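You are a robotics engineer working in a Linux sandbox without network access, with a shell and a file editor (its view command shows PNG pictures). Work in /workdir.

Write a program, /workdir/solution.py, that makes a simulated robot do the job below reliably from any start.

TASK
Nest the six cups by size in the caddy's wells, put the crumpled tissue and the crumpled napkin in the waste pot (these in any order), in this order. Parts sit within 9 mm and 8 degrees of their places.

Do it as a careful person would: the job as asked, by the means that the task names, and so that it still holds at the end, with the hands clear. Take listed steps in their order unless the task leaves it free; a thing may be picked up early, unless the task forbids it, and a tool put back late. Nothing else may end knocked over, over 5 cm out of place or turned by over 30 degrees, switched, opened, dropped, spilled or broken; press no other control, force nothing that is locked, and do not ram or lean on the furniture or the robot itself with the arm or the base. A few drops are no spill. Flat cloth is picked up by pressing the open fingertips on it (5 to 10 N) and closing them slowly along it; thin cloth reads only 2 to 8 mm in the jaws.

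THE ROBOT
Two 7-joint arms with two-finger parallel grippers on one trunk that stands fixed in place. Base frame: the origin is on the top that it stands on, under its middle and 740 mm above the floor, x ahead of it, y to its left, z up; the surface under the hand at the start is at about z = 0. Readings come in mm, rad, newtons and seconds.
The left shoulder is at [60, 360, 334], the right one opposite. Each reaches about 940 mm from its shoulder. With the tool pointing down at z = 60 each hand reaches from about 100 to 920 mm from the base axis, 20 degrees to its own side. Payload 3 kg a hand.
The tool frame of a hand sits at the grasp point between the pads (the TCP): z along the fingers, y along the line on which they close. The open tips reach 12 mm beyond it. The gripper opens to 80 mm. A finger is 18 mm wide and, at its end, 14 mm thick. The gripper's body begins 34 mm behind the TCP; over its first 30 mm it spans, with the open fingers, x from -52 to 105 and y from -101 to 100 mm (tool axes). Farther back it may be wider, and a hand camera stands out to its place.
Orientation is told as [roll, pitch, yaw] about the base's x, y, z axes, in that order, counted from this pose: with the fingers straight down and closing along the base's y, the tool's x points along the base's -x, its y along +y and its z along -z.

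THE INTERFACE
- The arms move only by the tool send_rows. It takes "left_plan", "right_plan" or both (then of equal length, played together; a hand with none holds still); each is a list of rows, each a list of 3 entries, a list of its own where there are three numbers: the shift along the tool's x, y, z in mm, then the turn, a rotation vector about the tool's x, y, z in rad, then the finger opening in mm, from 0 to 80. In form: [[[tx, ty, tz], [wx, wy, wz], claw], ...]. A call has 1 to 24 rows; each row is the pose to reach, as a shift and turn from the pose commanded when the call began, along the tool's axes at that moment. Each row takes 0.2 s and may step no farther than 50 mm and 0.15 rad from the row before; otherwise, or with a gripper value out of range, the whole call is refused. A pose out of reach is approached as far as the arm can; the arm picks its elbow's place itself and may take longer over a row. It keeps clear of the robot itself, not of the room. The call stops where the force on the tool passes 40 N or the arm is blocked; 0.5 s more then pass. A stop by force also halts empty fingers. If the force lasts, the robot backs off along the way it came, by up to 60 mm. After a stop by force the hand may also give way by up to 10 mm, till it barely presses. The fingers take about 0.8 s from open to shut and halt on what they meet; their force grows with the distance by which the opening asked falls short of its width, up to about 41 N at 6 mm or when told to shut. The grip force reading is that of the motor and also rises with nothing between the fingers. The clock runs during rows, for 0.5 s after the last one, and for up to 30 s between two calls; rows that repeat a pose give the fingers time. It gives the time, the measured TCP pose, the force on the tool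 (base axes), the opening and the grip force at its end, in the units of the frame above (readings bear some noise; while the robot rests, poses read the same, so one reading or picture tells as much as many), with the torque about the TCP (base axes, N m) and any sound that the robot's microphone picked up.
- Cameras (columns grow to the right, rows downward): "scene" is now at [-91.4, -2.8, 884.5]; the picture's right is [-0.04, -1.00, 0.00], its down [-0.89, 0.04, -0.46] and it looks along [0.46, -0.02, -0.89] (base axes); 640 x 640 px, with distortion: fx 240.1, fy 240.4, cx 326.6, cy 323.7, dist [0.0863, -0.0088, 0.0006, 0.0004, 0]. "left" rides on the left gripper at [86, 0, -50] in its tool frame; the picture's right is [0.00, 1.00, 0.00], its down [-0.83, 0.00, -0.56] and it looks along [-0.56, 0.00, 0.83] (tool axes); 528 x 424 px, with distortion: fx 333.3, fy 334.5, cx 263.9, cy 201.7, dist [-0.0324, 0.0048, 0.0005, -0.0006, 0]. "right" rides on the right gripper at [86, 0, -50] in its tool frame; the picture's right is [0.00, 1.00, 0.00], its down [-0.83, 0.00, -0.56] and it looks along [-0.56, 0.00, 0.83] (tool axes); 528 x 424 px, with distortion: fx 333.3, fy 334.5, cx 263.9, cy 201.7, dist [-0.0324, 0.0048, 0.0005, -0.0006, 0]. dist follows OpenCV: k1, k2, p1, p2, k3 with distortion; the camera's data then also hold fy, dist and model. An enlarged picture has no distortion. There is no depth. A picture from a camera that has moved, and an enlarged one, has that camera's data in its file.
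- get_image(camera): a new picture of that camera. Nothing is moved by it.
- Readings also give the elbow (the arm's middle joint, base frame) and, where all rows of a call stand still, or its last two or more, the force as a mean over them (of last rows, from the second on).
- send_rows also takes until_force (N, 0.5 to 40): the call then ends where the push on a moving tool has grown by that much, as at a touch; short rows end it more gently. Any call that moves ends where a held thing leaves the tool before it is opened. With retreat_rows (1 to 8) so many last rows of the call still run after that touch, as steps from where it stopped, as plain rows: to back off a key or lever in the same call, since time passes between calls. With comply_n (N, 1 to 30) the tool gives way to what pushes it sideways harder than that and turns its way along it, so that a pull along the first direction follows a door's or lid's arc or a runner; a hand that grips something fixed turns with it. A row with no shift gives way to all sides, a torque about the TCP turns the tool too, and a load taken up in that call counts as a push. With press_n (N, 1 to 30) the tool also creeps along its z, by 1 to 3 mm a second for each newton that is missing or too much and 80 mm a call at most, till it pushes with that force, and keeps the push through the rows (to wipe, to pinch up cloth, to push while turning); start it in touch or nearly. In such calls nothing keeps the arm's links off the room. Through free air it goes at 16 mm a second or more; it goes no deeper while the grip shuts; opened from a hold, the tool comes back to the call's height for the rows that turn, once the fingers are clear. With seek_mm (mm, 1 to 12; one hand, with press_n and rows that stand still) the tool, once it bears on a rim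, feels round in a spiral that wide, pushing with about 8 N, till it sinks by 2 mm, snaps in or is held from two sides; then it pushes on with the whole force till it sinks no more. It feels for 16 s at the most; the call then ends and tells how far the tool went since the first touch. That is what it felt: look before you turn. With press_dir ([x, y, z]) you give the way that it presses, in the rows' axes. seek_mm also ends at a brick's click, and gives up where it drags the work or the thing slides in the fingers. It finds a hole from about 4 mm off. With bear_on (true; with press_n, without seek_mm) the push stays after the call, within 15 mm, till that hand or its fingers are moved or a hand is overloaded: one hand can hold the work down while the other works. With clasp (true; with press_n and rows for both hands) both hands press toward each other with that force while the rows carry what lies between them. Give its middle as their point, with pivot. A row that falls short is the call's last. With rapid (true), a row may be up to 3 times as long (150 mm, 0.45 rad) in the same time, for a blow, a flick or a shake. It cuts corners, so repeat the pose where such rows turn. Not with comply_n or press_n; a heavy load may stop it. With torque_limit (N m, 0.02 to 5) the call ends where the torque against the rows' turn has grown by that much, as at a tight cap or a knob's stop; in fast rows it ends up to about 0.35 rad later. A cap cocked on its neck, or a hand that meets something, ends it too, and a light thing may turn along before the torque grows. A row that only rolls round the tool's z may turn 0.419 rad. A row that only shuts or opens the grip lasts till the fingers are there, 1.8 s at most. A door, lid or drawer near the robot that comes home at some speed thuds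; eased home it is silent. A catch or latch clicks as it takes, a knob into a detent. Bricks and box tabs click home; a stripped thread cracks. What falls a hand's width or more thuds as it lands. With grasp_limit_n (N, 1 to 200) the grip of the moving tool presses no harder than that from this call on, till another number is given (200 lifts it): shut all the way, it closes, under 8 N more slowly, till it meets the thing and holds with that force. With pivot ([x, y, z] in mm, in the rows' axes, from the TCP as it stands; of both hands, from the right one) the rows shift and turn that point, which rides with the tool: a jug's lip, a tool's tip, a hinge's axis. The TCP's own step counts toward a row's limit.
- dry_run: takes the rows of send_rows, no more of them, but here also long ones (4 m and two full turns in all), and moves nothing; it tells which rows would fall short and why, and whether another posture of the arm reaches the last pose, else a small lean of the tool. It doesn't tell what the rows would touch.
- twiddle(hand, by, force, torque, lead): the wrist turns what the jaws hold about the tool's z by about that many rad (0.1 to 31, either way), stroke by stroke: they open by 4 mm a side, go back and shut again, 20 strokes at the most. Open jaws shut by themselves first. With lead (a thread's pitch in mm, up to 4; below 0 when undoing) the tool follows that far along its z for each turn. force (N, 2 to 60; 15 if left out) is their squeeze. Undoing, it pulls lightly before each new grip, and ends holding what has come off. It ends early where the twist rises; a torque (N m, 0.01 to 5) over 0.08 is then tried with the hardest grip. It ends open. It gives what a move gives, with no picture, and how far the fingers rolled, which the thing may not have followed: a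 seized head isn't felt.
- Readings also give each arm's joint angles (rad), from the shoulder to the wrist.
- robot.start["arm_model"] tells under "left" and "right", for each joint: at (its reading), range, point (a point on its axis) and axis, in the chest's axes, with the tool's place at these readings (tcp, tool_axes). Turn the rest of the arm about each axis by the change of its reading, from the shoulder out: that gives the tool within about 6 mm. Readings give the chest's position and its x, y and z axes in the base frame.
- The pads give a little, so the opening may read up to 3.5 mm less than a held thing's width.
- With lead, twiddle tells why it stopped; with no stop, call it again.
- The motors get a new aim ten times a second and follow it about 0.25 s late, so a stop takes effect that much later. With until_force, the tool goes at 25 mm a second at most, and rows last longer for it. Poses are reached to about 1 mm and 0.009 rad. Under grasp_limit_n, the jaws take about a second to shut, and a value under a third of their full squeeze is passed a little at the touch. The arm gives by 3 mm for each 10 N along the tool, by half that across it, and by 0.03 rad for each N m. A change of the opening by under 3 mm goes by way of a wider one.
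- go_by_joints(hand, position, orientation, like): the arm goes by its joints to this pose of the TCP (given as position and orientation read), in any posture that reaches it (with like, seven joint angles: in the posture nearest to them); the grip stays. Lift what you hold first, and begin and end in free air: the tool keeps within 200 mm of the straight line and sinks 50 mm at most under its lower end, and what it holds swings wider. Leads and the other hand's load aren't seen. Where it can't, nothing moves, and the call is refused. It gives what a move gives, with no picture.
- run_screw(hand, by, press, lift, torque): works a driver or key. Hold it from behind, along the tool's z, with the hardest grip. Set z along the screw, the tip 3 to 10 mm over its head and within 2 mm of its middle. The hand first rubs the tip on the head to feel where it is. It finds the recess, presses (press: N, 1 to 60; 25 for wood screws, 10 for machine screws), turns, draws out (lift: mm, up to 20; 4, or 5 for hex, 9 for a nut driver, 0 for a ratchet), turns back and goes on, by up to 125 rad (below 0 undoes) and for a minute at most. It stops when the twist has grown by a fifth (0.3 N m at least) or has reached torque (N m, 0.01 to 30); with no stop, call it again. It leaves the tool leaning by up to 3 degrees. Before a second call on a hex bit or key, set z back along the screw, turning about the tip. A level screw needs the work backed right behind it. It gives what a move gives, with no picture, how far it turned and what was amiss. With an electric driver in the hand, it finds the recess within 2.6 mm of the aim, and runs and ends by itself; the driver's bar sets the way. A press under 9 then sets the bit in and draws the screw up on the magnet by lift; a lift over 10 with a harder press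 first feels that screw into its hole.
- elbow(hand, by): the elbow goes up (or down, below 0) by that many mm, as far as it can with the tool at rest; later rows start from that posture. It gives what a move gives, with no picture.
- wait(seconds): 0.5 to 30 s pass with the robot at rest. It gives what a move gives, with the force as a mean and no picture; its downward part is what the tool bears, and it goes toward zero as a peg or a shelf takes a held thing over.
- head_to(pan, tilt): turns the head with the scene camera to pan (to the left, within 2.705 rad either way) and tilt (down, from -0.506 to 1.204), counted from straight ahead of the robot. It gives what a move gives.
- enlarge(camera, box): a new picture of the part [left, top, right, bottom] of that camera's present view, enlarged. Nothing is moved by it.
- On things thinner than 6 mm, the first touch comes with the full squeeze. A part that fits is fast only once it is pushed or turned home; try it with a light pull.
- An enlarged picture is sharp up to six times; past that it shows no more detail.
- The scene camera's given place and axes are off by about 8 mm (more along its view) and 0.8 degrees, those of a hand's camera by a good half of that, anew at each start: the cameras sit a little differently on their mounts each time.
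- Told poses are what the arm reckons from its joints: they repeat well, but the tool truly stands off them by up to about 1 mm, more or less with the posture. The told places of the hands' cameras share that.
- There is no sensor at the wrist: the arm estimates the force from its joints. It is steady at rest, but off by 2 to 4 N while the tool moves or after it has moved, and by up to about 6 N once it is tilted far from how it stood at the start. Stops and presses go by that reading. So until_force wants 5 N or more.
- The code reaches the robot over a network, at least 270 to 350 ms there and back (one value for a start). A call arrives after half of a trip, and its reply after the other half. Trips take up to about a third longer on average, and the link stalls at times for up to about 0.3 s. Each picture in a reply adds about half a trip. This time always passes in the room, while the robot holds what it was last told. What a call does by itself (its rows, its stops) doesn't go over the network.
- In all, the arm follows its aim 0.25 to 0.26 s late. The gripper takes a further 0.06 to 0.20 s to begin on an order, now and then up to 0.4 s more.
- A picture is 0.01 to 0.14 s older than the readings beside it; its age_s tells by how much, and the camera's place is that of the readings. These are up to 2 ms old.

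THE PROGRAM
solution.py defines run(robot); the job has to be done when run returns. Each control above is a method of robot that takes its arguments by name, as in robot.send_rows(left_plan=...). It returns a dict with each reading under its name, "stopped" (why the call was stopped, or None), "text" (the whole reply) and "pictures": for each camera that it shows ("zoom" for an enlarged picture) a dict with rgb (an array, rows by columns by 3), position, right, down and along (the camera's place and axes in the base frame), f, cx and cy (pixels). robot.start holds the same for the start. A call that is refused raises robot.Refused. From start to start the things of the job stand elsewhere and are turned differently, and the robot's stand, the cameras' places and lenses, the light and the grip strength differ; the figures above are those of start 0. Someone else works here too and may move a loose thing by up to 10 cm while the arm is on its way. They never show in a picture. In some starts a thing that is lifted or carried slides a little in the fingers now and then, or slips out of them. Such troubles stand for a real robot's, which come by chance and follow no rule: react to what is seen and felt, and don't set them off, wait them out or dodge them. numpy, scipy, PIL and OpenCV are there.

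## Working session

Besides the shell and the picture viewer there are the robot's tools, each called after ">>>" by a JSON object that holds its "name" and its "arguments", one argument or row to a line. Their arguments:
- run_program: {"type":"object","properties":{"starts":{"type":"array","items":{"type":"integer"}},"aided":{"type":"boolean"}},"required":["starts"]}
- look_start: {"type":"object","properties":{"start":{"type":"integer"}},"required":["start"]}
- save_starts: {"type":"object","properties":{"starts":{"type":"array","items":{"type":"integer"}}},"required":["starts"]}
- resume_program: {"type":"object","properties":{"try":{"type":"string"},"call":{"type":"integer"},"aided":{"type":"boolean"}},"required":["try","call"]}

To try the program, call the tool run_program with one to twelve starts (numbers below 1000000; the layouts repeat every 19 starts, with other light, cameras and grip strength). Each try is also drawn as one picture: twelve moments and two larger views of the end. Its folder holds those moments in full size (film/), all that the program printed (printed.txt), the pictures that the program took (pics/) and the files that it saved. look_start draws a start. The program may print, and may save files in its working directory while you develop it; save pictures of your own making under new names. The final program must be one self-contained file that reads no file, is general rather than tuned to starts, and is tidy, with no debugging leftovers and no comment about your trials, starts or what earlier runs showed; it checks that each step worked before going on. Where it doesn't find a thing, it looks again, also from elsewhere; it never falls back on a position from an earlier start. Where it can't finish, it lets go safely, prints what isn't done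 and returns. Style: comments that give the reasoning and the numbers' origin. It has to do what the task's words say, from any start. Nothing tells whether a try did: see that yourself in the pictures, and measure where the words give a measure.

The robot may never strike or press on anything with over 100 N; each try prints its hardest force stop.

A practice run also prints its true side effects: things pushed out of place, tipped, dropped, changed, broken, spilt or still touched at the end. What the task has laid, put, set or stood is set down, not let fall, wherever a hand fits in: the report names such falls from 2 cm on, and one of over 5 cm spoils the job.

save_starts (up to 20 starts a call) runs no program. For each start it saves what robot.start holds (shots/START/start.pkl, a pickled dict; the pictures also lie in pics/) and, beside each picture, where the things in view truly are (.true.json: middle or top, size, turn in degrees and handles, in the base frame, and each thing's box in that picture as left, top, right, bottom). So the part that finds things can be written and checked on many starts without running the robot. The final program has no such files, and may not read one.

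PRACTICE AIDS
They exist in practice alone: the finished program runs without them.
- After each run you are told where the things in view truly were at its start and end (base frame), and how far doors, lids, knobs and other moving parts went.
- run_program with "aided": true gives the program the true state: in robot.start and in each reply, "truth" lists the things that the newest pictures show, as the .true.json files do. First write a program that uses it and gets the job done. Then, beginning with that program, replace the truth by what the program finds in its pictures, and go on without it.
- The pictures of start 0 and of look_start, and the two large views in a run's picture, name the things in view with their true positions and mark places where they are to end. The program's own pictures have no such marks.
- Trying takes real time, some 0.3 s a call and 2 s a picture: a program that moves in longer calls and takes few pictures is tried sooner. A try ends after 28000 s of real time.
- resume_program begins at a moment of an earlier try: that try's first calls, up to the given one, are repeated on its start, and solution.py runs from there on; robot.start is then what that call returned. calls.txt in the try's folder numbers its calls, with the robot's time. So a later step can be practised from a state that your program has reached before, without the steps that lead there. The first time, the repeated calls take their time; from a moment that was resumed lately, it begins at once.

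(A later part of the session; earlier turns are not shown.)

>>> {"name": "resume_program", "arguments": {
  "try": "080_start30028",
  "call": 189,
  "aided": true
}}

```text
start 30028: the program ran to its end; ended at 407 s after 14 calls; force stops 0; side effects: returned cup is still touched; returned cup is still touched; picture: runs/085_start30028/film.png
truly, at the start (base frame, mm): cup caddy middle [263.0, 58.0, 35.0], turned -88.0 degrees; small used cup middle [272.0, -240.0, 34.0], turned -179.0 degrees; small used cup middle [413.0, 139.0, 34.0], turned -71.0 degrees; small used cup middle [408.0, -85.0, 34.0], turned 35.0 degrees; large used cup middle [229.0, 326.0, 78.0], turned -122.0 degrees; large used cup middle [471.0, 273.0, 78.0], turned -89.0 degrees; large used cup middle [392.0, -212.0, 78.0], turned 92.0 degrees; crumpled tissue middle [258.0, -335.0, 14.0], turned 167.0 degrees; waste pot top [266.0, -23.0, 14.0], turned -88.0 degrees; crumpled napkin middle [360.0, 298.0, 12.0], turned 111.0 degrees
truly, at the end (base frame, mm): cup caddy middle [263.0, 58.0, 35.0], turned -88.0 degrees; small used cup middle [262.0, 59.0, 58.0], turned 121.0 degrees; small used cup middle [262.0, 59.0, 48.0], turned -75.0 degrees; small used cup middle [262.0, 59.0, 69.0], turned 10.0 degrees; large used cup middle [229.0, 326.0, 78.0], turned -122.0 degrees; large used cup middle [261.0, 136.0, 103.0], turned -59.0 degrees; large used cup middle [261.0, 136.0, 92.0], turned 86.0 degrees; crumpled tissue middle [258.0, -335.0, 14.0], turned 167.0 degrees; waste pot top [266.0, -23.0, 14.0], turned -88.0 degrees; crumpled napkin middle [360.0, 298.0, 12.0], turned 111.0 degrees
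touch z 185.7 F [0.7 0.6 1.4] [(14.0, 92.0, 0), (32.0, -59.0, 0)] stopped in row 11 (left hand): the force on the tool changed by as much as was asked; the commanded pose now lies on the row's line, as far along as the tool got
twist+ 10 z 185.5 F [-0.2  2.4 10. ] [(13.0, 109.0, 1), (31.0, -42.0, 1)] None
twist- 10 z 185.6 F [1.4 2.9 9.3] [(13.0, 92.0, 1), (31.0, -59.0, 1)] None
twist+ 28 z 179.0 F [-1.7  5.  28.1] [(13.0, 104.0, 1), (25.0, -43.0, 1)] None
twist- 28 z 178.6 F [ 0.   4.1 26.5] [(13.0, 88.0, 1), (25.0, -59.0, 1)] None
rock z 177.7 F [ 2.  4. 25.] [(13.0, 86.0, 1), (25.0, -59.0, 1)] None
stir z 177.7 F [ 2.9  2.8 22. ] [(13.0, 86.0, 1), (25.0, -59.0, 1)] None
```

```bash
cd /workdir && ls && cat x22.py && cat xb.sh && cat build.py && wc -l src/*.py
```

```text
build.py
dev.py
ds.py
e1.py
e2.py
e3.py
e4.py
e5.py
e6.py
e7.py
e8.py
e9.py
e_p10.py
e_p11.py
e_p12.py
e_p13.py
e_p14.py
ed.py
exp_base.py
final_v1.py
geo.py
lg.sh
lint.py
log.txt
m.png
m2.png
mont.py
obs.pkl
off.py
p1.py
p2.py
p3.py
p4.py
p5.py
p6.py
p7.py
p8.py
p9.py
pics
runs
shots
show.py
solution.py
src
src_029
src_p10
src_p15
src_p6
src_p8
src_p9
src_v1
start0
t1.py
t10.py
t11.py
t12.py
t13.py
t14.py
t15.py
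t16.py
t17.py
t18.py
t19.py
t2.py
t20.py
t21.py
t22.py
t23.py
t24.py
t25.py
t26.py
t27.py
t28.py
t29.py
t3.py
t30.py
t31.pkl
t31.py
t32.py
t33.py
t34.py
t35.py
t35_new.txt
t36.py
t37.pkl
t37.py
t38.py
t39.py
t4.py
t40.py
t41.py
t42.py
t43.py
t44.pkl
t44.py
t45.py
t46.py
t47.pkl
t47.py
t48.py
t49.py
t5.py
t50.py
t51.py
t52.py
t53.py
t54.py
t6.py
t7.py
t8.py
t9.py
vis.py
x1.py
x10.py
x11.py
x12.py
x13.py
x14.py
x15.py
x15b.py
x16.py
x17.py
x18.py
x19.py
x2.py
x20.py
x21.py
x22.py
x3.py
x4.py
x5.py
x6.py
x7.py
x7b.py
x8.py
x8b.py
x9.py
x_plan.py
xb.sh

def run(robot):
    arm = Arm(robot, 'left'); arm.opening = 58.5
    start = arm.aim
    def cups(tag):
        r = robot.get_image(camera='left')
        _print(tag, 'z %.1f' % arm.measured().at[2], 'F', arm.reading('force'), sorted((o['foot_top_z'][0], o['yaw'], o['tilt']) for o in r.get('truth', []) if 'large' in o['name'] and apart(o['centre'], start.at) < 30), arm.reply['stopped'])
    at = np.array([259.3, 136.1, 182.0])   # nominal seat
    arm.attempt(Pose(at - 6 * UP, start.yaw, start.lean), step=20.0, until_force=7)
    cups('touch')
    def pressed(rows, n, tag):
        arm.send(rows, press_n=n, press_dir=arm.aim.to_tool(arm.aim.at - UP).tolist()); cups(tag)
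    p = arm.aim
    pressed([Pose(p.at, p.yaw + 0.05 * k, p.lean) for k in (0, 0, 1, 2, 3, 4, 5, 6, 6, 6)], 10.0, 'twist+ 10')
    p = arm.aim
    pressed([Pose(p.at, p.yaw - 0.05 * k, p.lean) for k in (0, 0, 1, 2, 3, 4, 5, 6, 6, 6)], 10.0, 'twist- 10')
    p = arm.aim
    pressed([Pose(p.at, p.yaw + 0.05 * k, p.lean) for k in (0, 0, 0, 0, 1, 2, 3, 4, 5, 6, 6, 6)], 28.0, 'twist+ 28')
    p = arm.aim
    pressed([Pose(p.at, p.yaw - 0.05 * k, p.lean) for k in (0, 0, 1, 2, 3, 4, 5, 6, 6, 6)], 28.0, 'twist- 28')
    p = arm.aim
    pressed([Pose(p.at, p.yaw, p.lean + 0.04 * np.array([np.cos(a), np.sin(a), 0])) for a in np.arange(16) * np.pi / 4] + [p], 25.0, 'rock')
    p = arm.aim
    pressed([Pose(p.at + lifted(3.0 * unit(a), 0.0), p.yaw, p.lean) for a in np.arange(16) * np.pi / 4] + [p], 25.0, 'stir')
#!/bin/bash
python3 build.py; cat $1 >> solution.py
import sys,re
parts=['a_head','b_things','c_view','d_arm','e_room','f_job']
s=''.join(open(f'/workdir/src/{p}.py').read() for p in parts)
if 'final' in sys.argv:
    s=''.join(l for l in s.splitlines(True) if not l.rstrip().endswith('#DEV'))
    s=re.sub(r'Refused as why:\n(?!.*why)','Refused:\n',s)
else: s+=open('/workdir/src/z_dev.py').read()
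open('/workdir/solution.py','w').write(s); compile(s,'solution.py','exec'); print(len(s.splitlines()),'lines')
   25 src/a_head.py
  115 src/b_things.py
  352 src/c_view.py
  276 src/d_arm.py
  146 src/e_room.py
  604 src/f_job.py
    1 src/lay.py
   60 src/z_dev.py
 1579 total
```

```bash
cd /workdir && cat src/a_head.py src/d_arm.py
```

```text
"""Nest the six cups by size in the caddy's wells, then put the two paper wads in its waste pot.

Each thing is handled in one round: survey the table with the head camera, choose an arm and hand
poses that are clear and in reach, look again with the hand camera from close by, pick, carry, set
down by touch, and check the result in a picture.

A large cup (93 mm) is wider than the jaws (80 mm), and a finger outside a cup would land on the
rim of the cup below it. So cups are held from inside, on the backs of the spread fingers.
The small cups go first, because the large stack would leave the hand no room over the small well.

Lengths are in mm and angles in rad, in the base frame unless noted.
"""
import math
import re
from contextlib import suppress
from dataclasses import dataclass, replace
from functools import cached_property
from itertools import chain, islice, product

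import cv2
import numpy as np
from scipy.ndimage import binary_fill_holes, gaussian_filter1d
from scipy.optimize import least_squares
from scipy.spatial.transform import Rotation


# ---------------------------------------------------------------------------------------------
# Moving the arms
# ---------------------------------------------------------------------------------------------

DOWN = np.diag([-1.0, 1.0, -1.0])   # tool axes at orientation [0, 0, 0]
SIDE = {"left": 1.0, "right": -1.0}
CAMERA_PLACE = np.array([86.0, 0.0, -50.0])   # in the tool frame
CAMERA_SLANT = 0.595   # the hand camera's axis off the tool's z, toward the fingers
WRIST_BACK, WRIST_OFFSET = 207.0, 88.0   # from the arm model: TCP to wrist axis, and its side step
TOUCH = 7.0   # N; the force reading is off by up to 4 N while the tool moves


@dataclass(eq=False)
class Pose:
    """A TCP pose: fingers down, leaned, then turned by yaw (not wrapped, which keeps the wrist's
    winding). The lean turns with the hand, so a held cup stays upright while only yaw changes."""
    at: np.ndarray
    yaw: float
    lean: np.ndarray

    @cached_property
    def axes(self):
        return turn_z(self.yaw) @ Rotation.from_rotvec(self.lean).as_matrix() @ DOWN

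    def moved(self, at):
        return Pose(np.array(at, float), self.yaw, self.lean)

    def at_height(self, z):
        return self.moved(lifted(self.at[:2], z))

    def toward(self, other, share):
        return Pose(self.at + share * (other.at - self.at), self.yaw + share * (other.yaw - self.yaw),
                    self.lean + share * (other.lean - self.lean))

    def to_base(self, points):
        return self.at + points @ self.axes.T

    def to_tool(self, points):
        return (points - self.at) @ self.axes


def pitched(angle):
    """The lean that keeps the jaws' line level; above 0 it raises the camera's side of the hand."""
    return np.array([0.0, angle, 0.0])


class Arm:
    def __init__(self, robot, name):
        self.robot, self.name, self.side = robot, name, SIDE[name]
        self.chest = np.array(robot.start["chest position"])
        self.model = robot.start["arm_model"][name]
        self.shoulder = self.chest + self.model["point"][0]
        self.reply = robot.start
        self.opening = 80.0
        self.aim = self.goal = self.measured(0.0)   # where it is told to be, and where it was last sent
        self.facing = None   # set while it is parked

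    def reading(self, what):
        return np.array(self.reply[f"{self.name}_{what}"])

    @property
    def gap(self):
        return float(self.reading("finger_gap"))

    @property
    def holding(self):
        """Whether something keeps the fingers from the gap that they were told."""
        return abs(self.gap - self.opening) > 1

    @property
    def slipped(self):
        """Whether the last call ended because the held thing got away."""
        return "left the tool" in (self.reply["stopped"] or "")

    def measured(self, near_yaw=None):
        near_yaw = self.aim.yaw if near_yaw is None else near_yaw
        turn = Rotation.from_euler("xyz", self.reading("orientation"))
        _, _, z, w = turn.as_quat()
        yaw = near_yaw + wrap(2 * np.arctan2(z, w) - near_yaw)
        return Pose(self.reading("position"), yaw, Rotation.from_matrix(turn_z(-yaw) @ turn.as_matrix()).as_rotvec())

    def forward(self, joints):
        """The TCP and the tool's axes at these joint angles."""
        turn, shift = np.eye(3), self.chest
        for angle, at, point, axis in zip(joints, self.model["at"], self.model["point"], self.model["axis"]):
            place = turn @ point + shift
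            turn = turn @ Rotation.from_rotvec((angle - at) * np.array(axis)).as_matrix()
            shift = place - turn @ point
        return turn @ self.model["tcp"] + shift, turn @ np.array(self.model["tool_axes"]).T

    def bearing(self, at):
        return float(np.arctan2(at[1] - self.shoulder[1], at[0] - self.shoulder[0]))

    def wound(self, at, yaw):
        """The same yaw, wound into the last joint's range, whose middle is 45 degrees inward."""
        middle = self.bearing(at) - self.side * np.pi / 4
        return middle + wrap(yaw - middle)

    def wrist(self, pose):
        """Where the wrist's joint is when it lies toward the shoulder, as it does in easy postures."""
        axis = pose.axes[:, 2]
        back = pose.at - WRIST_BACK * axis
        inward = np.cross(axis, np.cross(self.shoulder - back, axis))
        return back + WRIST_OFFSET * inward / np.linalg.norm(inward)

    def housing(self, pose):
        """The middles of balls that hold the wrist's housing, which stands out 130 on the arm's inner
        side. The arm may swing it round the tool's axis, and by far the most when it is folded tight."""
        axis, wrist = pose.axes[:, 2], self.wrist(pose)
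        back = pose.at - WRIST_BACK * axis
        inner = np.cross(wrist - back, axis) * self.side * 80 / WRIST_OFFSET
        swing = np.interp(np.linalg.norm(wrist - self.shoulder), (280, 400), (1.1, 0.6))
        turns = Rotation.from_rotvec(np.linspace(-swing, swing, 7)[:, None] * axis)
        return back + np.vstack([turns.apply(wrist - back), turns.apply(wrist - back + inner)])

    def strain(self, pose):
        """A rough cost of a pose for this arm, infinite where it is plainly out of reach.
        It only ranks candidates; dry_run has the last word."""
        wrist = self.wrist(pose)
        span = np.linalg.norm(wrist - self.shoulder)
        twist = abs(pose.yaw - self.bearing(pose.at) + self.side * np.pi / 4)
        # The elbow's range lets shoulder and wrist be 213 to 719 apart, and the arm gains some 25 more
        # at the near end by swinging the wrist aside. The last joint turns 2.86 either way.
        if not 175 < span < 712 or twist > 2.75:
            return np.inf
        # Unless the hand leans outward, that swing may bring the wrist's housing up against the arm's own foot.
        jams = span < 213 and self.side * (self.bearing(wrist) - self.bearing(pose.at)) < 0.02
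        return (max(0, 290 - span) / 25 + max(0, 195 - span) / 3 + 2 * jams
                + max(0, span - 640) / 25 + max(0, twist - 1.6) ** 2)

    def rows(self, poses):
        rows, turn = [], np.zeros(3)
        for pose in poses:
            short = Rotation.from_matrix(self.aim.axes.T @ pose.axes).as_rotvec()
            # Past half a turn, the same pose has to be told the long way round to follow on smoothly.
            long = short * (1 - 2 * np.pi / max(np.linalg.norm(short), 1e-9))
            turn = min(short, long, key=lambda way: np.linalg.norm(way - turn))
            rows.append([self.aim.to_tool(pose.at).tolist(), turn.tolist(), self.opening])
        return rows

    def between(self, start, goal, share):
        """A pose on the straight way, pushed outward where that would cut in toward the shoulder."""
        pose = start.toward(goal, share)
        least = min(330.0, apart(start.at, self.shoulder), apart(goal.at, self.shoulder))
        pose.at[:2] += (pose.at - self.shoulder)[:2] * max(0.0, least / apart(pose.at, self.shoulder) - 1)
        return pose

    def first_miss(self, *goals):
        """The index of the first of these poses that the arm can't follow from where it is, else None."""
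        poses, owners, last = [], [], self.aim
        for index, goal in enumerate(goals):
            count = 1 + int(max(apart(goal.at, last.at) / 200, abs(goal.yaw - last.yaw) / 1.4))
            poses += [self.between(last, goal, (i + 1) / count) for i in range(count)]
            owners += [index] * count
            last = goal
        try:
            text = self.robot.dry_run(**{f"{self.name}_plan": self.rows(poses)})["text"]
        except self.robot.Refused as why:
            LOG('dry refused %s' % why)  #DEV
            return len(goals) - 1
        if "fall short" in text: LOG('dry %s of %d: %s' % (self.name, len(poses), text[:230]), 2)  #DEV
        short = re.search(r"fall short\D*(\d+)", text)
        return owners[int(short[1]) - 1] if short else None

    def send(self, poses, **options):
        """Play one call's rows. True if the tool got to the last of them."""
        self.facing = None
        try:
            self.reply = self.robot.send_rows(**{f"{self.name}_plan": self.rows(poses)}, **options)
        except self.robot.Refused as refusal:
            raise Setback(f"a move of the {self.name} arm was refused ({refusal})")
        goal, now = poses[-1], self.measured(poses[-1].yaw)
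        arrived = (not self.reply["stopped"] and np.linalg.norm(now.at - goal.at) < 6
                   and abs(now.yaw - goal.yaw) + np.linalg.norm(now.lean - goal.lean) < 0.06)
        CHECK_SWING(self, now)  #DEV
        if not arrived: LOG('short %s goal %s now %s: %s' % (self.name, goal.at.round(1), now.at.round(1), self.reply["stopped"]))  #DEV
        # Rows count from the commanded pose, which is not reported. After a stop it is the measured
        # one; otherwise half of the difference is taken over, so that no offset can build up.
        self.aim = goal.toward(now, 0.5) if arrived else self.measured((self.aim.yaw + goal.yaw) / 2)
        return arrived

    def glide(self, start, goal, step, **options):
        """Play the rows from one pose to another, easing in and out. True if the tool got there."""
        turn = abs(goal.yaw - start.yaw) + np.linalg.norm(goal.lean - start.lean)
        way = np.array([self.between(start, goal, share).at for share in np.linspace(0, 1, 21)])
        length = 20 * np.linalg.norm(np.diff(way, axis=0), axis=1).max()
        count = int(max(length, turn / 0.003) / step) + 1   # a row may go 50 mm and 0.15 rad
        calls = math.ceil(count / 22)   # a call takes 24 rows, two of them for easing
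        paces = [0.4] + [1.0] * math.ceil(count / calls) + [0.4] if count > 1 else [1.0]
        shares = np.cumsum(paces * calls).reshape(calls, -1) / (calls * sum(paces))
        return all(self.send([self.between(start, goal, share) for share in part], **options) for part in shares)

    def attempt(self, goal, step=45.0, **options):
        """Move to a pose; True if it got there without a stop. Close by the robot's own parts, the arm
        may stall on a way that it can follow, so it goes on from there for as long as that gains ground."""
        self.goal = goal
        for _ in range(3):
            start = self.aim
            if self.glide(start, goal, step, **options):
                return True
            if self.reply["stopped"] or np.linalg.norm(self.aim.at - start.at) < 10:
                break
        return False

    def go(self, goal, step=45.0, **options):
        if not self.attempt(goal, step, **options):
            raise Setback(f"the {self.name} arm stopped short ({self.reply['stopped'] or 'out of reach'})")

    def rise(self, z):
        if self.aim.at[2] < z - 1:
            self.attempt(self.aim.at_height(z), step=30.0)

    def carry(self, goal, step=35.0):
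        self.go(goal, step)
        if not self.holding:
            raise Setback(f"the {self.name} hand has lost what it held")

    def lower(self, goal):
        """Move over a pose, then down to it, stopping at a touch. Returns how far it stopped short."""
        self.go(goal.at_height(self.aim.at[2]), step=25.0)
        self.attempt(goal, step=20.0, until_force=TOUCH)
        return self.measured().at[2] - goal.at[2]

    def press(self, force):
        """Push straight down for 2 s from where the tool touches. Then take the load off, or the arm,
        which gives by 0.3 mm a newton, would spring down once the fingers let go."""
        self.send([self.aim] * 10, press_n=force, press_dir=self.aim.to_tool(self.aim.at - UP).tolist())
        rest = self.measured()
        LOG('under load z %.1f force %s' % (rest.at[2], self.reading("force")))  #DEV
        self.aim = rest.at_height(rest.at[2] - 0.3 * self.reading("force")[2])
        self.attempt(rest)

    def fingers(self, opening, **options):
        self.opening = float(np.clip(opening, 0, 80))
        aim = self.aim
        if self.send([aim], **options):
            self.aim = aim

    def park(self, facing=None):
        """Stand the upper arm upright, with the hand high and swung outward: clear of the head
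        camera's view and of the other arm. Joints 1 and 3 then share an axis, so the shoulder's
        wide housing can be turned to show its slim side toward the heading `facing`."""
        outward = self.side * 0.55
        facing = outward if facing is None else float(np.clip(facing, -1.5, 1.5))
        if self.facing is not None and abs(facing - self.facing) < 0.15:
            return
        # The last joint differs with the facing, as a move to the very same pose is skipped.
        joints = [-self.side * facing, 0.0, -self.side * (outward - facing), 1.55, 0.0, 1.59, 0.5 * facing]
        at, axes = self.forward(joints)
        if self.facing is None:
            # Most of the way goes in a straight line: by joints the hand would swing out as far as the wall.
            self.rise(250.0)   # the large stack is 196 high
            self.attempt(Pose(at - 60 * UP, outward, pitched(0.0)))
        with suppress(self.robot.Refused):
            self.reply = self.robot.go_by_joints(
                hand=self.name, position=at.tolist(), like=joints,
                orientation=Rotation.from_matrix(axes @ DOWN).as_euler("xyz").tolist())
            self.aim = self.measured(outward)
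        if apart(self.aim.at, at) > 20: LOG('park failed %s' % self.name)  #DEV
        self.facing = facing if apart(self.aim.at, at) < 20 else None

    def viewpoint(self, target, yaw, slant, height):
        """The pose at that height from which the hand camera sees target, slant off the vertical."""
        pose = Pose(np.zeros(3), self.wound(target, yaw), pitched(CAMERA_SLANT - slant))
        camera = pose.to_base(CAMERA_PLACE)
        reach = (height + camera[2]) * np.tan(slant - 0.06)   # a little farther from the fingers
        return pose.moved(lifted(target - camera[:2] - reach * unit(yaw), height))

    def hide_fingers(self, view):
        """Leave them out of a picture, with a margin: 21 wide, 15 thick at the tip and 27 at the hand's body."""
        for side in (-1, 1):
            view.hide(self.measured().to_base(np.array([[x, side * (self.gap / 2 + y), z] for x in (-13, 13)
                                                        for y, z in ((-2, 15), (17, 15), (-2, -34), (32, -34))])))
        return view
```

```bash
cd /workdir && cat src/b_things.py src/e_room.py
```

```text
# ---------------------------------------------------------------------------------------------
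# The things. Their sizes are measured in pictures; their places are found anew each time.
# ---------------------------------------------------------------------------------------------


@dataclass(frozen=True)
class Kind:
    name: str
    count: int
    height: float   # of a cup: to the middle of its rim's 3 mm bead
    radius: float   # of a cup: that of the bead's middle
    free: float   # finger gap for coming and going, with 8 mm or more to spare all round


@dataclass(frozen=True)
class CupSize(Kind):
    depth: float   # TCP under the rim when taking hold with upright fingers
    foot: float   # radius of the bottom
    pitch: float   # from rim to rim in a nested stack
    touch: float   # finger gap at which the fingers' backs meet the wall
    well_u: float   # its well's place along the caddy
    well_radius: float
    well_height: float

    def grip_height(self, lean):
        """The TCP's height over the foot of a held cup. The fingers' slanted part would tilt the cup if it
        bore on the rim, so it is kept 3 above; it begins 6 behind the TCP, and its edge dips as the hand leans."""
        return self.height - np.clip(3 - 10 * abs(lean[1]), 0, self.depth)


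SMALL = CupSize("small cup", 3, 67.0, 28.85, free=4.0, depth=1.0, foot=21.0, pitch=9.0, touch=23.0,
                well_u=0.0, well_radius=27.7, well_height=36.4)
LARGE = CupSize("large cup", 3, 154.0, 44.55, free=24.0, depth=3.0, foot=28.5, pitch=13.0, touch=55.0,
                well_u=-79.0, well_radius=35.85, well_height=48.4)
WAD = Kind("paper wad", 2, 26.0, 20.0, free=62.0)   # the tissue and the napkin are handled alike
ORDER = (SMALL, LARGE, WAD)
SAME = 25.0   # sightings nearer than this are of one thing, as the smallest is 35 wide

# The caddy's frame: u along the board toward the pot, v across, the origin in the board's middle.
BOARD, BOARD_TOP = (125.0, 56.0), 14.0   # half length and half width; the floor of wells and pot
POT, POT_U, POT_TOP, POT_WALL = (40.0, 49.5), 81.0, 69.0, 4.5   # outer half sizes
TABLE = (np.array([40.0, -580.0]), np.array([760.0, 580.0]))   # the part that the arms can serve
MIDDLE = np.array([450.0, 0.0])   # both arms reach it with ease
UP = np.array([0.0, 0.0, 1.0])


class Setback(Exception):
    """A step didn't work out. The table is then surveyed again and the round begins anew."""


def wrap(angle):
    return (angle + np.pi) % (2 * np.pi) - np.pi


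def turn_z(angle):
    c, s = np.cos(angle), np.sin(angle)
    return np.array([[c, -s, 0], [s, c, 0], [0, 0, 1.0]])


def unit(angle):
    return np.stack([np.cos(angle), np.sin(angle)], -1)


def around(count):
    return unit(np.arange(count) * 2 * np.pi / count)


def lifted(xy, z):
    xy = np.asarray(xy, float)
    return np.concatenate([xy, np.broadcast_to(z, xy.shape[:-1])[..., None]], -1)


def apart(a, b):
    """The distance between two places, seen from above."""
    return float(np.hypot(a[0] - b[0], a[1] - b[1]))


def box_distance(local, half):
    """The distance to a box about the origin, below 0 inside it."""
    over = abs(local) - half
    return np.linalg.norm(np.maximum(over, 0), axis=-1) + np.minimum(over.max(-1), 0)


def cone(foot, foot_radius, rim, rim_radius):
    """Points round both ends of an upright cup."""
    flat = lifted(around(24), 0.0)
    return np.concatenate([foot + foot_radius * flat, rim + rim_radius * flat])


@dataclass(eq=False)
class Thing:
    kind: Kind
    at: np.ndarray
    outline: np.ndarray = None   # of a wad, seen from above

    def width(self, heading):
        return float(np.ptp(self.outline @ unit(heading)))


@dataclass
class Caddy:
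    at: np.ndarray
    yaw: float

    def place(self, u, v=0.0):
        return self.at + u * unit(self.yaw) + v * unit(self.yaw + np.pi / 2)

    def local(self, xy):
        return (xy - self.at) @ turn_z(self.yaw)[:2, :2]

    def corners(self, u, half, *heights):
        return np.array([[*self.place(u + a * half[0], b * half[1]), z]
                         for a in (-1, 1) for b in (-1, 1) for z in heights])


# ---------------------------------------------------------------------------------------------
# What stands where, and the room that it leaves for a hand
# ---------------------------------------------------------------------------------------------


def block(xs, ys, zs):
    """Points that fill a box, at most 15 mm apart."""
    sides = [np.linspace(a, b, int((b - a) / 15) + 2) for a, b in (xs, ys, zs)]
    return np.stack(np.meshgrid(*sides), -1).reshape(-1, 3)


def column_distance(points, columns):
    """From each point to the nearest of some upright cylinders (x, y, radius, top), below 0 inside."""
    x, y, radius, top = np.array(columns, float).T
    beside, above = np.hypot(points[:, :1] - x, points[:, 1:2] - y) - radius, points[:, 2:] - top
    return (np.hypot(np.maximum(beside, 0), np.maximum(above, 0)) + np.minimum(np.maximum(beside, above), 0)).min(1)


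# The hand without its fingers, in the tool frame: as told, and measured where nothing was told.
HAND = np.concatenate([
    block((-31, 31), (-103, 103), (-110, -33)),   # the gripper's body
    block((-55, -40), (-18, 18), (-86, -44)),   # the box on its back
    block((40, 113), (-17, 17), (-89, -47)),   # the camera on its stalk
    lifted(95 * around(24), -112.0),   # the arm's last link, whichever way its bulge points
    lifted(60 * around(12), -200.0)])
HOUSING_RADIUS = 58.0
OPEN_HAND = np.vstack([HAND, [[x, side * (WAD.free / 2 + y), z] for side in (-1, 1) for x in (-10, 10)
                              for y, z in ((0, 12), (15, 12), (15, -6), (27, -24))]])   # with the fingers round a wad


class Room:
    def __init__(self, arms):
        self.arms = arms
        # As columns: the camera's post with its foot and bracket, and each arm's plate and upright links.
        self.own = [(0, 0, 30, 900), (0, 0, 55, 80), (45, 0, 32, 105)] + [
            (*arm.shoulder[:2], radius, top) for arm in arms for radius, top in ((105, 30), (80, 150), (65, 650))]
        self.wall = 720.0   # it stands at least 730 ahead
        self.caddy = None
        self.loose = []   # the things on the table
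        self.done = dict.fromkeys(ORDER, 0)   # how many are in the caddy

    def things(self, kind):
        return [thing for thing in self.loose if thing.kind is kind]

    def missing(self, kind):
        return kind.count - self.done[kind] - len(self.things(kind))

    def seat(self, size):
        """The height of the next cup's foot."""
        return BOARD_TOP + self.done[size] * size.pitch

    def mouth(self, size):
        """The radius and height of the ring that the next cup enters: the well's or the top cup's."""
        if self.done[size]:
            return size.radius, self.seat(size) - size.pitch + size.height
        return size.well_radius, size.well_height

    def columns(self, skip=None):
        """The loose things and the two stacks."""
        found = [(*thing.at, thing.kind.radius + 2, thing.kind.height + 2) for thing in self.loose if thing is not skip]
        for size in (SMALL, LARGE):
            radius, top = self.mouth(size)
            found.append((*self.caddy.place(size.well_u), radius + 2, top + 2))
        return found

    def tallest(self):
        return max(top for *_, top in self.columns() + [(POT_TOP,)])

    def distance(self, points, skip=None):
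        """From each point to the nearest thing or the wall."""
        local = lifted(self.caddy.local(points[:, :2]), points[:, 2])
        return np.min([column_distance(points, self.columns(skip)), self.wall - points[:, 0],
                       box_distance(local, (*BOARD, BOARD_TOP)),
                       box_distance(local - [POT_U, 0, 0], (*POT, POT_TOP))], axis=0)

    def clearance(self, arm, pose, skip=None, shape=HAND):
        """Everything stands on the table, so what is clear at a pose is clear straight above it too."""
        points = pose.to_base(shape)
        gaps = self.distance(np.vstack([points, arm.housing(pose)]), skip)
        return min(gaps[:len(points)].min(), gaps[len(points):].min() - HOUSING_RADIUS, points[:len(HAND), 2].min())

    def cost(self, arm, pose, travel, skip=None, shape=HAND):
        """How awkward it is to come down to a pose from the travel height; infinite under 6 mm of room."""
        strain = max(arm.strain(pose), arm.strain(pose.at_height(travel)))
        room = self.clearance(arm, pose, skip, shape) if strain < np.inf else 0
        if room < 6:
            return np.inf
        # The arm keeps clear of the robot by itself, but near it a refusal is likely: it holds the
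        # wrist and the last link about 210 off the other arm's upright axis.
        own = column_distance(np.vstack([pose.to_base(HAND), arm.wrist(pose)]), self.own)
        own = min(own[:-1].min(), own[-1] - 75)
        across = min(apart(point, other.shoulder) for other in self.arms if other is not arm
                     for point in (arm.wrist(pose), pose.at - 112 * pose.axes[:, 2]))
        leaning = 6 * pose.lean @ pose.lean - 5 * min(0, pose.lean[1]) + 30 * max(0, pose.lean[1] - 0.55)
        return strain + leaning + (max(0, 30 - room) / 9) ** 2 + max(0, 30 - own) / 8 + (max(0, 255 - across) / 14) ** 2

    def in_sight(self, view, thing):
        """Whether the picture has to show a thing that is there: framed, and with nothing in the way."""
        top = lifted(thing.at + thing.kind.radius * around(8), thing.kind.height)
        rays = top + np.linspace(0.02, 0.9, 40)[:, None, None] * (view.position - top)
        rays = rays[rays[..., 0] > 60]   # the head camera looks past its own post
        return (view.shown(top) == 1 and (self.distance(rays, thing) > 0).all()
                and (column_distance(rays, self.own) > 0).all()
                and all((np.linalg.norm(rays - arm.shoulder, axis=1) > 175).all() for arm in self.arms))

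    def note(self, view, kind, seen):
        """Take over what a picture shows of a kind, and keep what it couldn't have shown.
        From afar the tissue is easily missed, so a wad is kept in any case."""
        unseen = [old for old in self.things(kind) if all(apart(old.at, new.at) > 30 for new in seen)
                  and (kind is WAD or not self.in_sight(view, old))]
        wanted = kind.count - self.done[kind]
        if len(seen) + len(unseen) > wanted:   # one has been moved: most likely the nearest
            unseen.sort(key=lambda old: -min((apart(old.at, new.at) for new in seen), default=0))
        self.loose = [thing for thing in self.loose if thing.kind is not kind] + (seen + unseen)[:wanted]

    def take_stock(self, view, low, high):
        """Find the loose things in a picture, the tall ones first, as they hide what is behind them.
        Returns the cups' rims. What was found is left out of the picture from then on."""
        view.hide(self.caddy.corners(0, np.add(BOARD, 4), 0, BOARD_TOP))
        view.hide(self.caddy.corners(POT_U, np.add(POT, 4), 0, POT_TOP + 2))
        for size in (SMALL, LARGE):
            (radius, top), well = self.mouth(size), self.caddy.place(size.well_u)
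            view.hide(cone(lifted(well, BOARD_TOP), size.well_radius + 4, lifted(well, top + 2), radius + 6))
        rims = []
        for size in (LARGE, SMALL):
            found = find_rings(view, size.radius, size.height, low, high)
            self.note(view, size, [Thing(size, ring.at) for ring in found])
            rims += found
            for cup in self.things(size):
                view.hide(cone(lifted(cup.at, 0), size.foot + 4, lifted(cup.at, size.height + 1), size.radius + 4))
        # The seams on the robot's shoulders, the bolts on its plates and the wall's joints look creased too.
        for arm in self.arms:
            view.hide(cone(arm.shoulder - 60 * UP, 80.0, arm.shoulder + 60 * UP, 80.0))
        self.note(view, WAD, [wad for wad in find_wads(view, low, high) if wad.at[0] < self.wall - 10
                              and all(apart(wad.at, column) > column[2] + 15 for column in self.own)])
        return rims

    def free_spots(self, thing):
        """Places where a thing could stand with room for a hand, the nearest to the table's middle first."""
        spots = grid([280, -400], [601, 401], 40.0).reshape(-1, 2)
        rooms = np.minimum(self.distance(lifted(spots, 5.0), thing), column_distance(lifted(spots, 5.0), self.own))
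        spots = [spot for spot in spots[rooms > thing.kind.radius + 45] if apart(spot, thing.at) > 100
                 and all(apart(spot, other.at) > 150 for other in self.loose if other is not thing)]
        return sorted(spots, key=lambda spot: apart(spot, MIDDLE))
```

```bash
cd /workdir && sed -n 1,330p src/f_job.py
```

```text
# ---------------------------------------------------------------------------------------------
# The job
# ---------------------------------------------------------------------------------------------

YAWS = np.arange(24) * np.pi / 12
# Leaning the camera's side down by more than 0.2 would show it a held cup's rim edge on.
CUP_LEANS = np.array([pitched(angle) for angle in (0.0, 0.15, 0.3, -0.18)])
STEEP_LEANS = np.array([pitched(angle) for angle in (0.43, 0.55, 0.65)])   # too poor a hold and view for nesting
WAD_LEANS = np.array([pitched(angle) for angle in (0.0, 0.15, 0.3, 0.45, 0.6, 0.75, -0.15, -0.3, -0.45)])
POT_LEANS = np.array([[roll, pitch, 0] for roll in (0.0, 0.12, -0.12) for pitch in (0.0, 0.1, 0.2, 0.3, 0.4)])
SPREAD = 3.5   # the gap asked beyond the touch: presses with about 20 N and leaves the cup round
WAD_GRIP_N = 6.0   # plenty for a few grams; a hard squeeze would shoot a sliding wad out like a pip
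FULL_GRIP_N = 200.0   # lifts that limit again
WIDE = 36.5   # the jaws read 33 across a wad's narrow side, and 38 to 40 from end to end
SEATING_N = 30.0   # the most that press_n allows; it brings a large cup that binds about 1 mm deeper
DRY_RUNS = 24   # for one plan
ROUNDS, PATIENCE = 40, 7   # rounds in all, and failed ones in a row, before giving up


@dataclass
class Plan:
    cost: float
    arm: Arm
    thing: Thing
    pick: Pose
    place: Pose
    travel: float   # the TCP's height on the way
    spot: np.ndarray   # where on the table the thing is to go; None for the caddy


@dataclass
class Hold:
    """How a cup hangs on the fingers."""
    size: CupSize
    hang: float   # from the TCP down to its foot
    rim: float   # from its foot up to where the camera sees its rim, up to 4 mm off; None if unseen


class Job:
    def __init__(self, robot):
        self.robot = robot
        self.arms = [Arm(robot, name) for name in SIDE]
        self.room = Room(self.arms)
        self.mounts = {camera: np.zeros(6) for camera in ("scene", *SIDE)}
        self.mishaps = []   # each arm and pose at which a move has failed since the last good round
        self.doubt = False   # whether the stacks have to be counted afresh

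    # ----- Looking -----

    def head_view(self):
        """The table in two enlargements; the plain picture has only 4 mm a pixel there."""
        whole = View("scene", self.robot.start["pictures"]["scene"])
        corners = whole.project(np.array(list(product(*zip(*TABLE), (0, 100)))))
        (left, top), (right, bottom) = corners.min(0), corners.max(0)
        side = (right - left) / 2 + 4   # two squares that overlap a little
        y = int((top + bottom - side) / 2)
        tiles = [self.robot.enlarge(camera="scene", box=[x, y, x + int(side), y + int(side)])
                 for x in (int(left), int(right - side))]
        return View("scene", joined(*(tile["pictures"]["zoom"] for tile in tiles))).mounted(self.mounts["scene"])

    def picture(self, arm):
        picture = self.robot.get_image(camera=arm.name)["pictures"][arm.name]
        return View(arm.name, picture).mounted(self.mounts[arm.name])

    def hand_view(self, arm):
        return arm.hide_fingers(self.picture(arm))

    def look_from(self, arm, target, yaw, slant, height):
        """A picture of target from about that direction; None if the arm can't get there."""
        for other in self.arms:
            if other is not arm:
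                other.park()
        arm.rise(self.room.tallest() + 50)
        height = max(height, self.room.tallest() + 55)
        for turn in (0.0, 0.45, -0.45, 0.9, -0.9):
            pose = arm.viewpoint(target, yaw + turn, slant, height)
            if arm.strain(pose) < 4 and self.room.clearance(arm, pose) > 30 and arm.first_miss(pose) is None:
                arm.opening = 80.0
                arm.go(pose)
                return self.hand_view(arm)

    def search_views(self, arm, height):
        """Pictures from above of this arm's half of the table, first of what its shoulder hides."""
        for x, y, turn in ((250, 380, -1.6), (520, 300, -0.6), (220, 130, 0.0), (560, 30, 0.0), (300, 450, 1.2)):
            target = np.array([x, arm.side * y], float)
            view = self.look_from(arm, target, arm.bearing(target) + arm.side * turn, 0.25, height)
            if view:
                yield view

    def find_caddy(self):
        """Park the arms and find the caddy; returns the picture that shows it."""
        for _ in range(2):
            for arm in self.arms:
                arm.park()
            view = self.head_view()
            caddy = find_caddy(view)
            if caddy:
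                self.room.caddy = caddy
                return view
        raise Setback("the caddy is not to be seen")

    def well_rings(self, view, caddy):
        rings = [trace_ring(view, caddy.place(size.well_u), size.well_radius, size.well_height, 6.0, 0.5)
                 for size in (SMALL, LARGE)]
        return [ring for ring in rings if ring]

    def calibrate(self):
        """Correct the three cameras' mounts: a foot has only 5 mm of play in its well. Each hand looks
        at the wells from three sides, heights and slants, and at the cups on its half of the table."""
        room = self.room
        view = self.find_caddy()
        rings = self.well_rings(view, room.caddy) + room.take_stock(view, *TABLE)
        for arm in self.arms:
            for turn, slant, height in ((-1.7, 0.15, 230.0), (-0.5, 0.5, 225.0), (0.9, 0.25, 300.0)):
                at = room.caddy.at
                view = self.look_from(arm, at, arm.bearing(at) + arm.side * turn, slant, height)
                caddy = view and find_caddy(view, room.caddy)
                if caddy:
                    room.caddy = caddy
                    rings += self.well_rings(view, caddy) + room.take_stock(view, *TABLE)
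            for view in islice(self.search_views(arm, 360.0), 2):
                rings += room.take_stock(view, *TABLE)
        self.mounts, misfit = fit_mounts(rings)
        LOG('calibrated %d rings misfit %.2f %s' % (len(rings), misfit, [(c, sum(r.view.camera == c for r in rings)) for c in self.mounts]))  #DEV
        _pk.dump(self.mounts, open('mounts.pkl', 'wb'))  #DEV
        if misfit > 1.5 or any(sum(ring.view.camera == camera for ring in rings) < 4 for camera in self.mounts):
            raise Setback("the cameras don't agree yet")
        # The table is laid with a hand's room behind the farthest cup; the hand may use that room.
        self.survey({SMALL, LARGE})
        room.wall = max([room.wall] + [cup.at[0] + 115 for cup in room.things(SMALL) + room.things(LARGE)])

    def recount(self):
        """Count both stacks afresh from above: a cup that is missed may have dropped into its place."""
        room = self.room
        for size in (SMALL, LARGE):
            well = room.caddy.place(size.well_u)
            for arm in sorted(self.arms, key=lambda arm: abs(apart(well, arm.shoulder) - 450)):
                view = self.look_from(arm, well, arm.bearing(well), 0.15, room.mouth(size)[1] + 100)
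                count = count_stack(view, size, well) if view else 0
                LOG('recount %s %d' % (size.name, count))  #DEV
                if count or (view and not room.done[size]):
                    room.done[size] = count
                    break
            else:
                raise Setback(f"the stack of {size.name}s is not to be seen")
        self.doubt = False

    def survey(self, kinds):
        """Bring the places up to date. What the head camera misses of these kinds, the hands search for."""
        room = self.room
        room.take_stock(self.find_caddy(), *TABLE)
        if self.doubt:
            self.recount()
            room.take_stock(self.find_caddy(), *TABLE)
        views = chain.from_iterable(self.search_views(arm, height) for height in (360.0, 260.0) for arm in self.arms)
        while any(room.missing(kind) for kind in kinds):
            view = next(views, None)
            if view is None:
                self.doubt = True
                break
            LOG('searching')  #DEV
            room.take_stock(view, *TABLE)
        for arm in self.arms:
            arm.park()
        CHECK_ROOM(self.room)  #DEV

    # ----- Planning -----

    def travel_height(self, kind):
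        """High enough for what hangs under the hand to pass 22 mm over everything."""
        return max(250.0, self.room.tallest() + kind.height + 22)

    def rated(self, arm, at, yaws, leans, travel, **how):
        """The usable poses at a place, each with its cost."""
        poses = [Pose(at, arm.wound(at, yaw), lean) for yaw in yaws for lean in leans]
        costs = [self.room.cost(arm, pose, travel, **how) for pose in poses]
        return {pose: cost for pose, cost in zip(poses, costs) if cost < np.inf}

    def picks(self, arm, thing, leans, travel):
        """The usable poses for taking hold of a thing. For a cup, one lean is given at a time."""
        kind = thing.kind
        if kind is not WAD:
            return self.rated(arm, lifted(thing.at, kind.grip_height(leans[0])), YAWS, leans, travel, skip=thing)
        picks = {}
        for lean in leans:
            # The deeper the grip, the farther a wad can slide in it. So the fingertips, which reach
            # 12 beyond the TCP and are 18 wide, come down to 2.5 over the table.
            at = lifted(thing.at, 2.5 + 12 * np.cos(lean[1]) + 9 * np.sin(abs(lean[1])))
            picks |= self.rated(arm, at, YAWS, [lean], travel, skip=thing, shape=OPEN_HAND)
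        # The narrower the grip, the deeper the fingers can go into the pot. They will lean by 0.2 or 0.3 there.
        return {pose: cost + (thing.width(pose.yaw + np.pi / 2) - 35) / 4 + 4 * max(0, 0.15 - pose.lean[1])
                for pose, cost in picks.items()}

    def pot_places(self, arm, travel):
        """The jaws only fit along the pot's long side, and the stacks beside it want the hand leaned away.
        The first wad goes to the far wall, the second as near to the other one as the hand gets.
        With the camera over the stacks, the hand leans as for a pick, and the pot is in full view.
        The other way round it would tip the wad, which then rolls to the middle, under the next one."""
        u, lowest = ((15.0, 48.0), (-12.0, 57.0))[self.room.done[WAD]]
        at, yaw, places = self.room.caddy.place(POT_U + u), self.room.caddy.yaw, {}
        for z, turn in product((lowest, lowest + 5, 70.0), (0, 1)):
            rated = self.rated(arm, lifted(at, z), [yaw + turn * np.pi], (-1) ** turn * POT_LEANS, travel)
            places |= {pose: cost + (z - lowest) / 2.5 + 15 * abs(pose.lean[0]) + 5 * turn
                       for pose, cost in rated.items()}
        return places

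    def places(self, arm, thing, leans, travel, spot=None):
        """The usable poses for setting a thing down on a spot of the table, else in the caddy."""
        room, kind = self.room, thing.kind
        if spot is not None:
            return self.picks(arm, replace(thing, at=spot), leans, travel)
        if kind is WAD:
            return self.pot_places(arm, travel)
        at = lifted(room.caddy.place(kind.well_u), room.seat(kind) + kind.grip_height(leans[0]))
        return self.rated(arm, at, YAWS, leans, travel, skip=thing)

    def plan(self, things, arms, spot=None):
        """The easiest way to move one of these things that an arm can really follow, or None.
        A cup has to keep its lean from pick to place."""
        options = []
        for arm, thing in product(arms, things):
            travel = self.travel_height(thing.kind)
            cup_leans = CUP_LEANS if spot is None else np.vstack([CUP_LEANS, STEEP_LEANS])
            for leans in [WAD_LEANS] if thing.kind is WAD else cup_leans[:, None]:
                picks = self.picks(arm, thing, leans, travel)
                options.append((arm, thing, travel, picks, picks and self.places(arm, thing, leans, travel, spot)))
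        return self.choose(options, spot)

    def first_miss(self, plan):
        """Park the other arm, and dry-run a plan: the pick or place that the arm can't follow, else None."""
        arm, (idle,) = plan.arm, set(self.arms) - {plan.arm}
        nearest = min(plan.pick.at, plan.place.at, key=lambda at: apart(at, idle.shoulder))
        idle.park(idle.bearing(nearest) if apart(nearest, idle.shoulder) < 300 else None)
        # The other arm halts a real move some 10 mm sooner than a dry run, so poses are tried nearer to it.
        # A plan from the parked pose needs 5 mm more, to leave room for mending it on the way.
        margin = 15.0 if arm.facing is None else 20.0
        pick, place = (pose.moved(pose.at - lifted(margin * unit(idle.bearing(pose.at)), 0.0))
                       if apart(pose.at, idle.shoulder) < 400 else pose for pose in (plan.pick, plan.place))
        over_pick, over_place = pick.at_height(plan.travel), place.at_height(plan.travel)
        miss = arm.first_miss(over_pick, pick, over_pick, over_place, place)
        return None if miss is None else plan.pick if miss < 3 else plan.place

    def choose(self, options, spot):
        """Try the best pairs of pick and place in dry runs. A pose that is refused or has failed also counts
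        against that arm's other poses there, most against the like ones, so that unlike ways get their turn."""
        def shun(arm, bad):
            for poses in (poses for option in options if option[0] is arm for poses in option[3:]):
                poses.pop(bad, None)
                for pose in poses:
                    unlike = np.append((pose.lean - bad.lean) / 0.1, pose.yaw - bad.yaw)
                    poses[pose] += (0.8 + 3 * np.exp(-unlike @ unlike)) * (apart(pose.at, bad.at) < SAME)

        for mishap in self.mishaps:
            shun(*mishap)
        for _ in range(DRY_RUNS):
            plans = [Plan(picks[pick] + places[place] + 0.1 * abs(pick.yaw - place.yaw)
                          + apart(pick.at, arm.shoulder) / 1000, arm, thing, pick, place, travel, spot)
                     for arm, thing, travel, picks, places in options
                     for pick, place in product(sorted(picks, key=picks.get)[:8], sorted(places, key=places.get)[:8])]
            if not plans:
                return None
            plan = min(plans, key=lambda plan: plan.cost)
            refused = self.first_miss(plan)
            if refused is None:
                LOG('plan %s %s at %s cost %.1f pick yaw %.2f lean %.2f room %.0f place yaw %.2f lean %s z %.0f room %.0f refusals %d spot %s' % (plan.arm.name, plan.thing.kind.name, plan.thing.at.round(), plan.cost, plan.pick.yaw, plan.pick.lean[1], self.room.clearance(plan.arm, plan.pick, plan.thing), plan.place.yaw, plan.place.lean[:2].round(2), plan.place.at[2], self.room.clearance(plan.arm, plan.place, plan.thing), _, spot))  #DEV
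                return plan
            shun(plan.arm, refused)

    def onward(self, plan, spot):
        """With the thing in hand: rise, and mend the plan to end on a spot of the table, else in the caddy."""
        arm = plan.arm
        arm.rise(plan.travel)
        leans = WAD_LEANS if plan.thing.kind is WAD else [plan.pick.lean]
        places = self.places(arm, plan.thing, leans, plan.travel, spot)
        onward = self.choose([(arm, plan.thing, plan.travel, {arm.aim: 0.0}, places)], spot)
        if onward is None:
            raise Setback(f"the {arm.name} arm has no clear way to set the {plan.thing.kind.name} down")
        return replace(plan, place=onward.place, spot=spot)

    def make_way(self, things):
        """A plan that makes one of these things easier to take to the caddy, or None: set aside a large
        cup that crowds it or its well, or else set the thing itself down where both arms reach it."""
        for thing in things:
            ends = [thing.at, self.room.caddy.place(SMALL.well_u)]
            crowding = [cup for cup in self.room.things(LARGE)
                        if thing.kind is SMALL and min(apart(cup.at, end) for end in ends) < 160]
            for mover in crowding + [thing] * (apart(thing.at, MIDDLE) > 130):
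                for spot in self.room.free_spots(mover)[:6:2]:
                    plan = self.plan([mover], self.arms, spot)
                    if plan:
                        return plan

    # ----- Taking hold -----

    def confirm(self, arm, thing, neighbours=False):
        """Look for a thing where it was. Someone may have moved it, or a neighbour, meanwhile."""
        view, room = self.hand_view(arm), self.room
        room.loose.remove(thing)
        again = find_again(view, thing)
        if neighbours:
            room.take_stock(view, thing.at - 160, thing.at + 160)
        for new in room.things(thing.kind):
            if apart(new.at, thing.at) < SAME:
                CHECK_THING(new)  #DEV
                return new
        if again is None:
            raise Setback(f"the {thing.kind.name} is no longer where it was")
        room.loose.append(again)
        CHECK_THING(again)  #DEV
        return again

    def approach(self, plan):
        """Come over a thing with open fingers, and look at it and its neighbours. Returns the mended plan."""
        arm, kind = plan.arm, plan.thing.kind
        arm.opening = kind.free
        over = plan.pick.at_height(plan.travel)
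        arm.go(over)
        if over.lean[1] < 0:   # what is straight under the hand would then be out of the picture
            back = (plan.travel - kind.height) * np.tan(over.lean[1]) * unit(over.yaw)
            arm.attempt(over.moved(over.at + lifted(back, 0.0)))
        thing = self.confirm(arm, plan.thing, neighbours=True)
        clear = self.room.clearance(arm, plan.pick, thing) >= 6
        if kind is WAD or not clear:   # only now is a wad's width well seen
            plan = self.plan([thing], [arm], plan.spot) or (plan if clear else None)
            if plan is None:
                raise Setback(f"there is no room round the {kind.name}")
        arm.go(plan.pick.moved(lifted(thing.at, plan.travel)))
        return self.take_aim(replace(plan, thing=thing))
```

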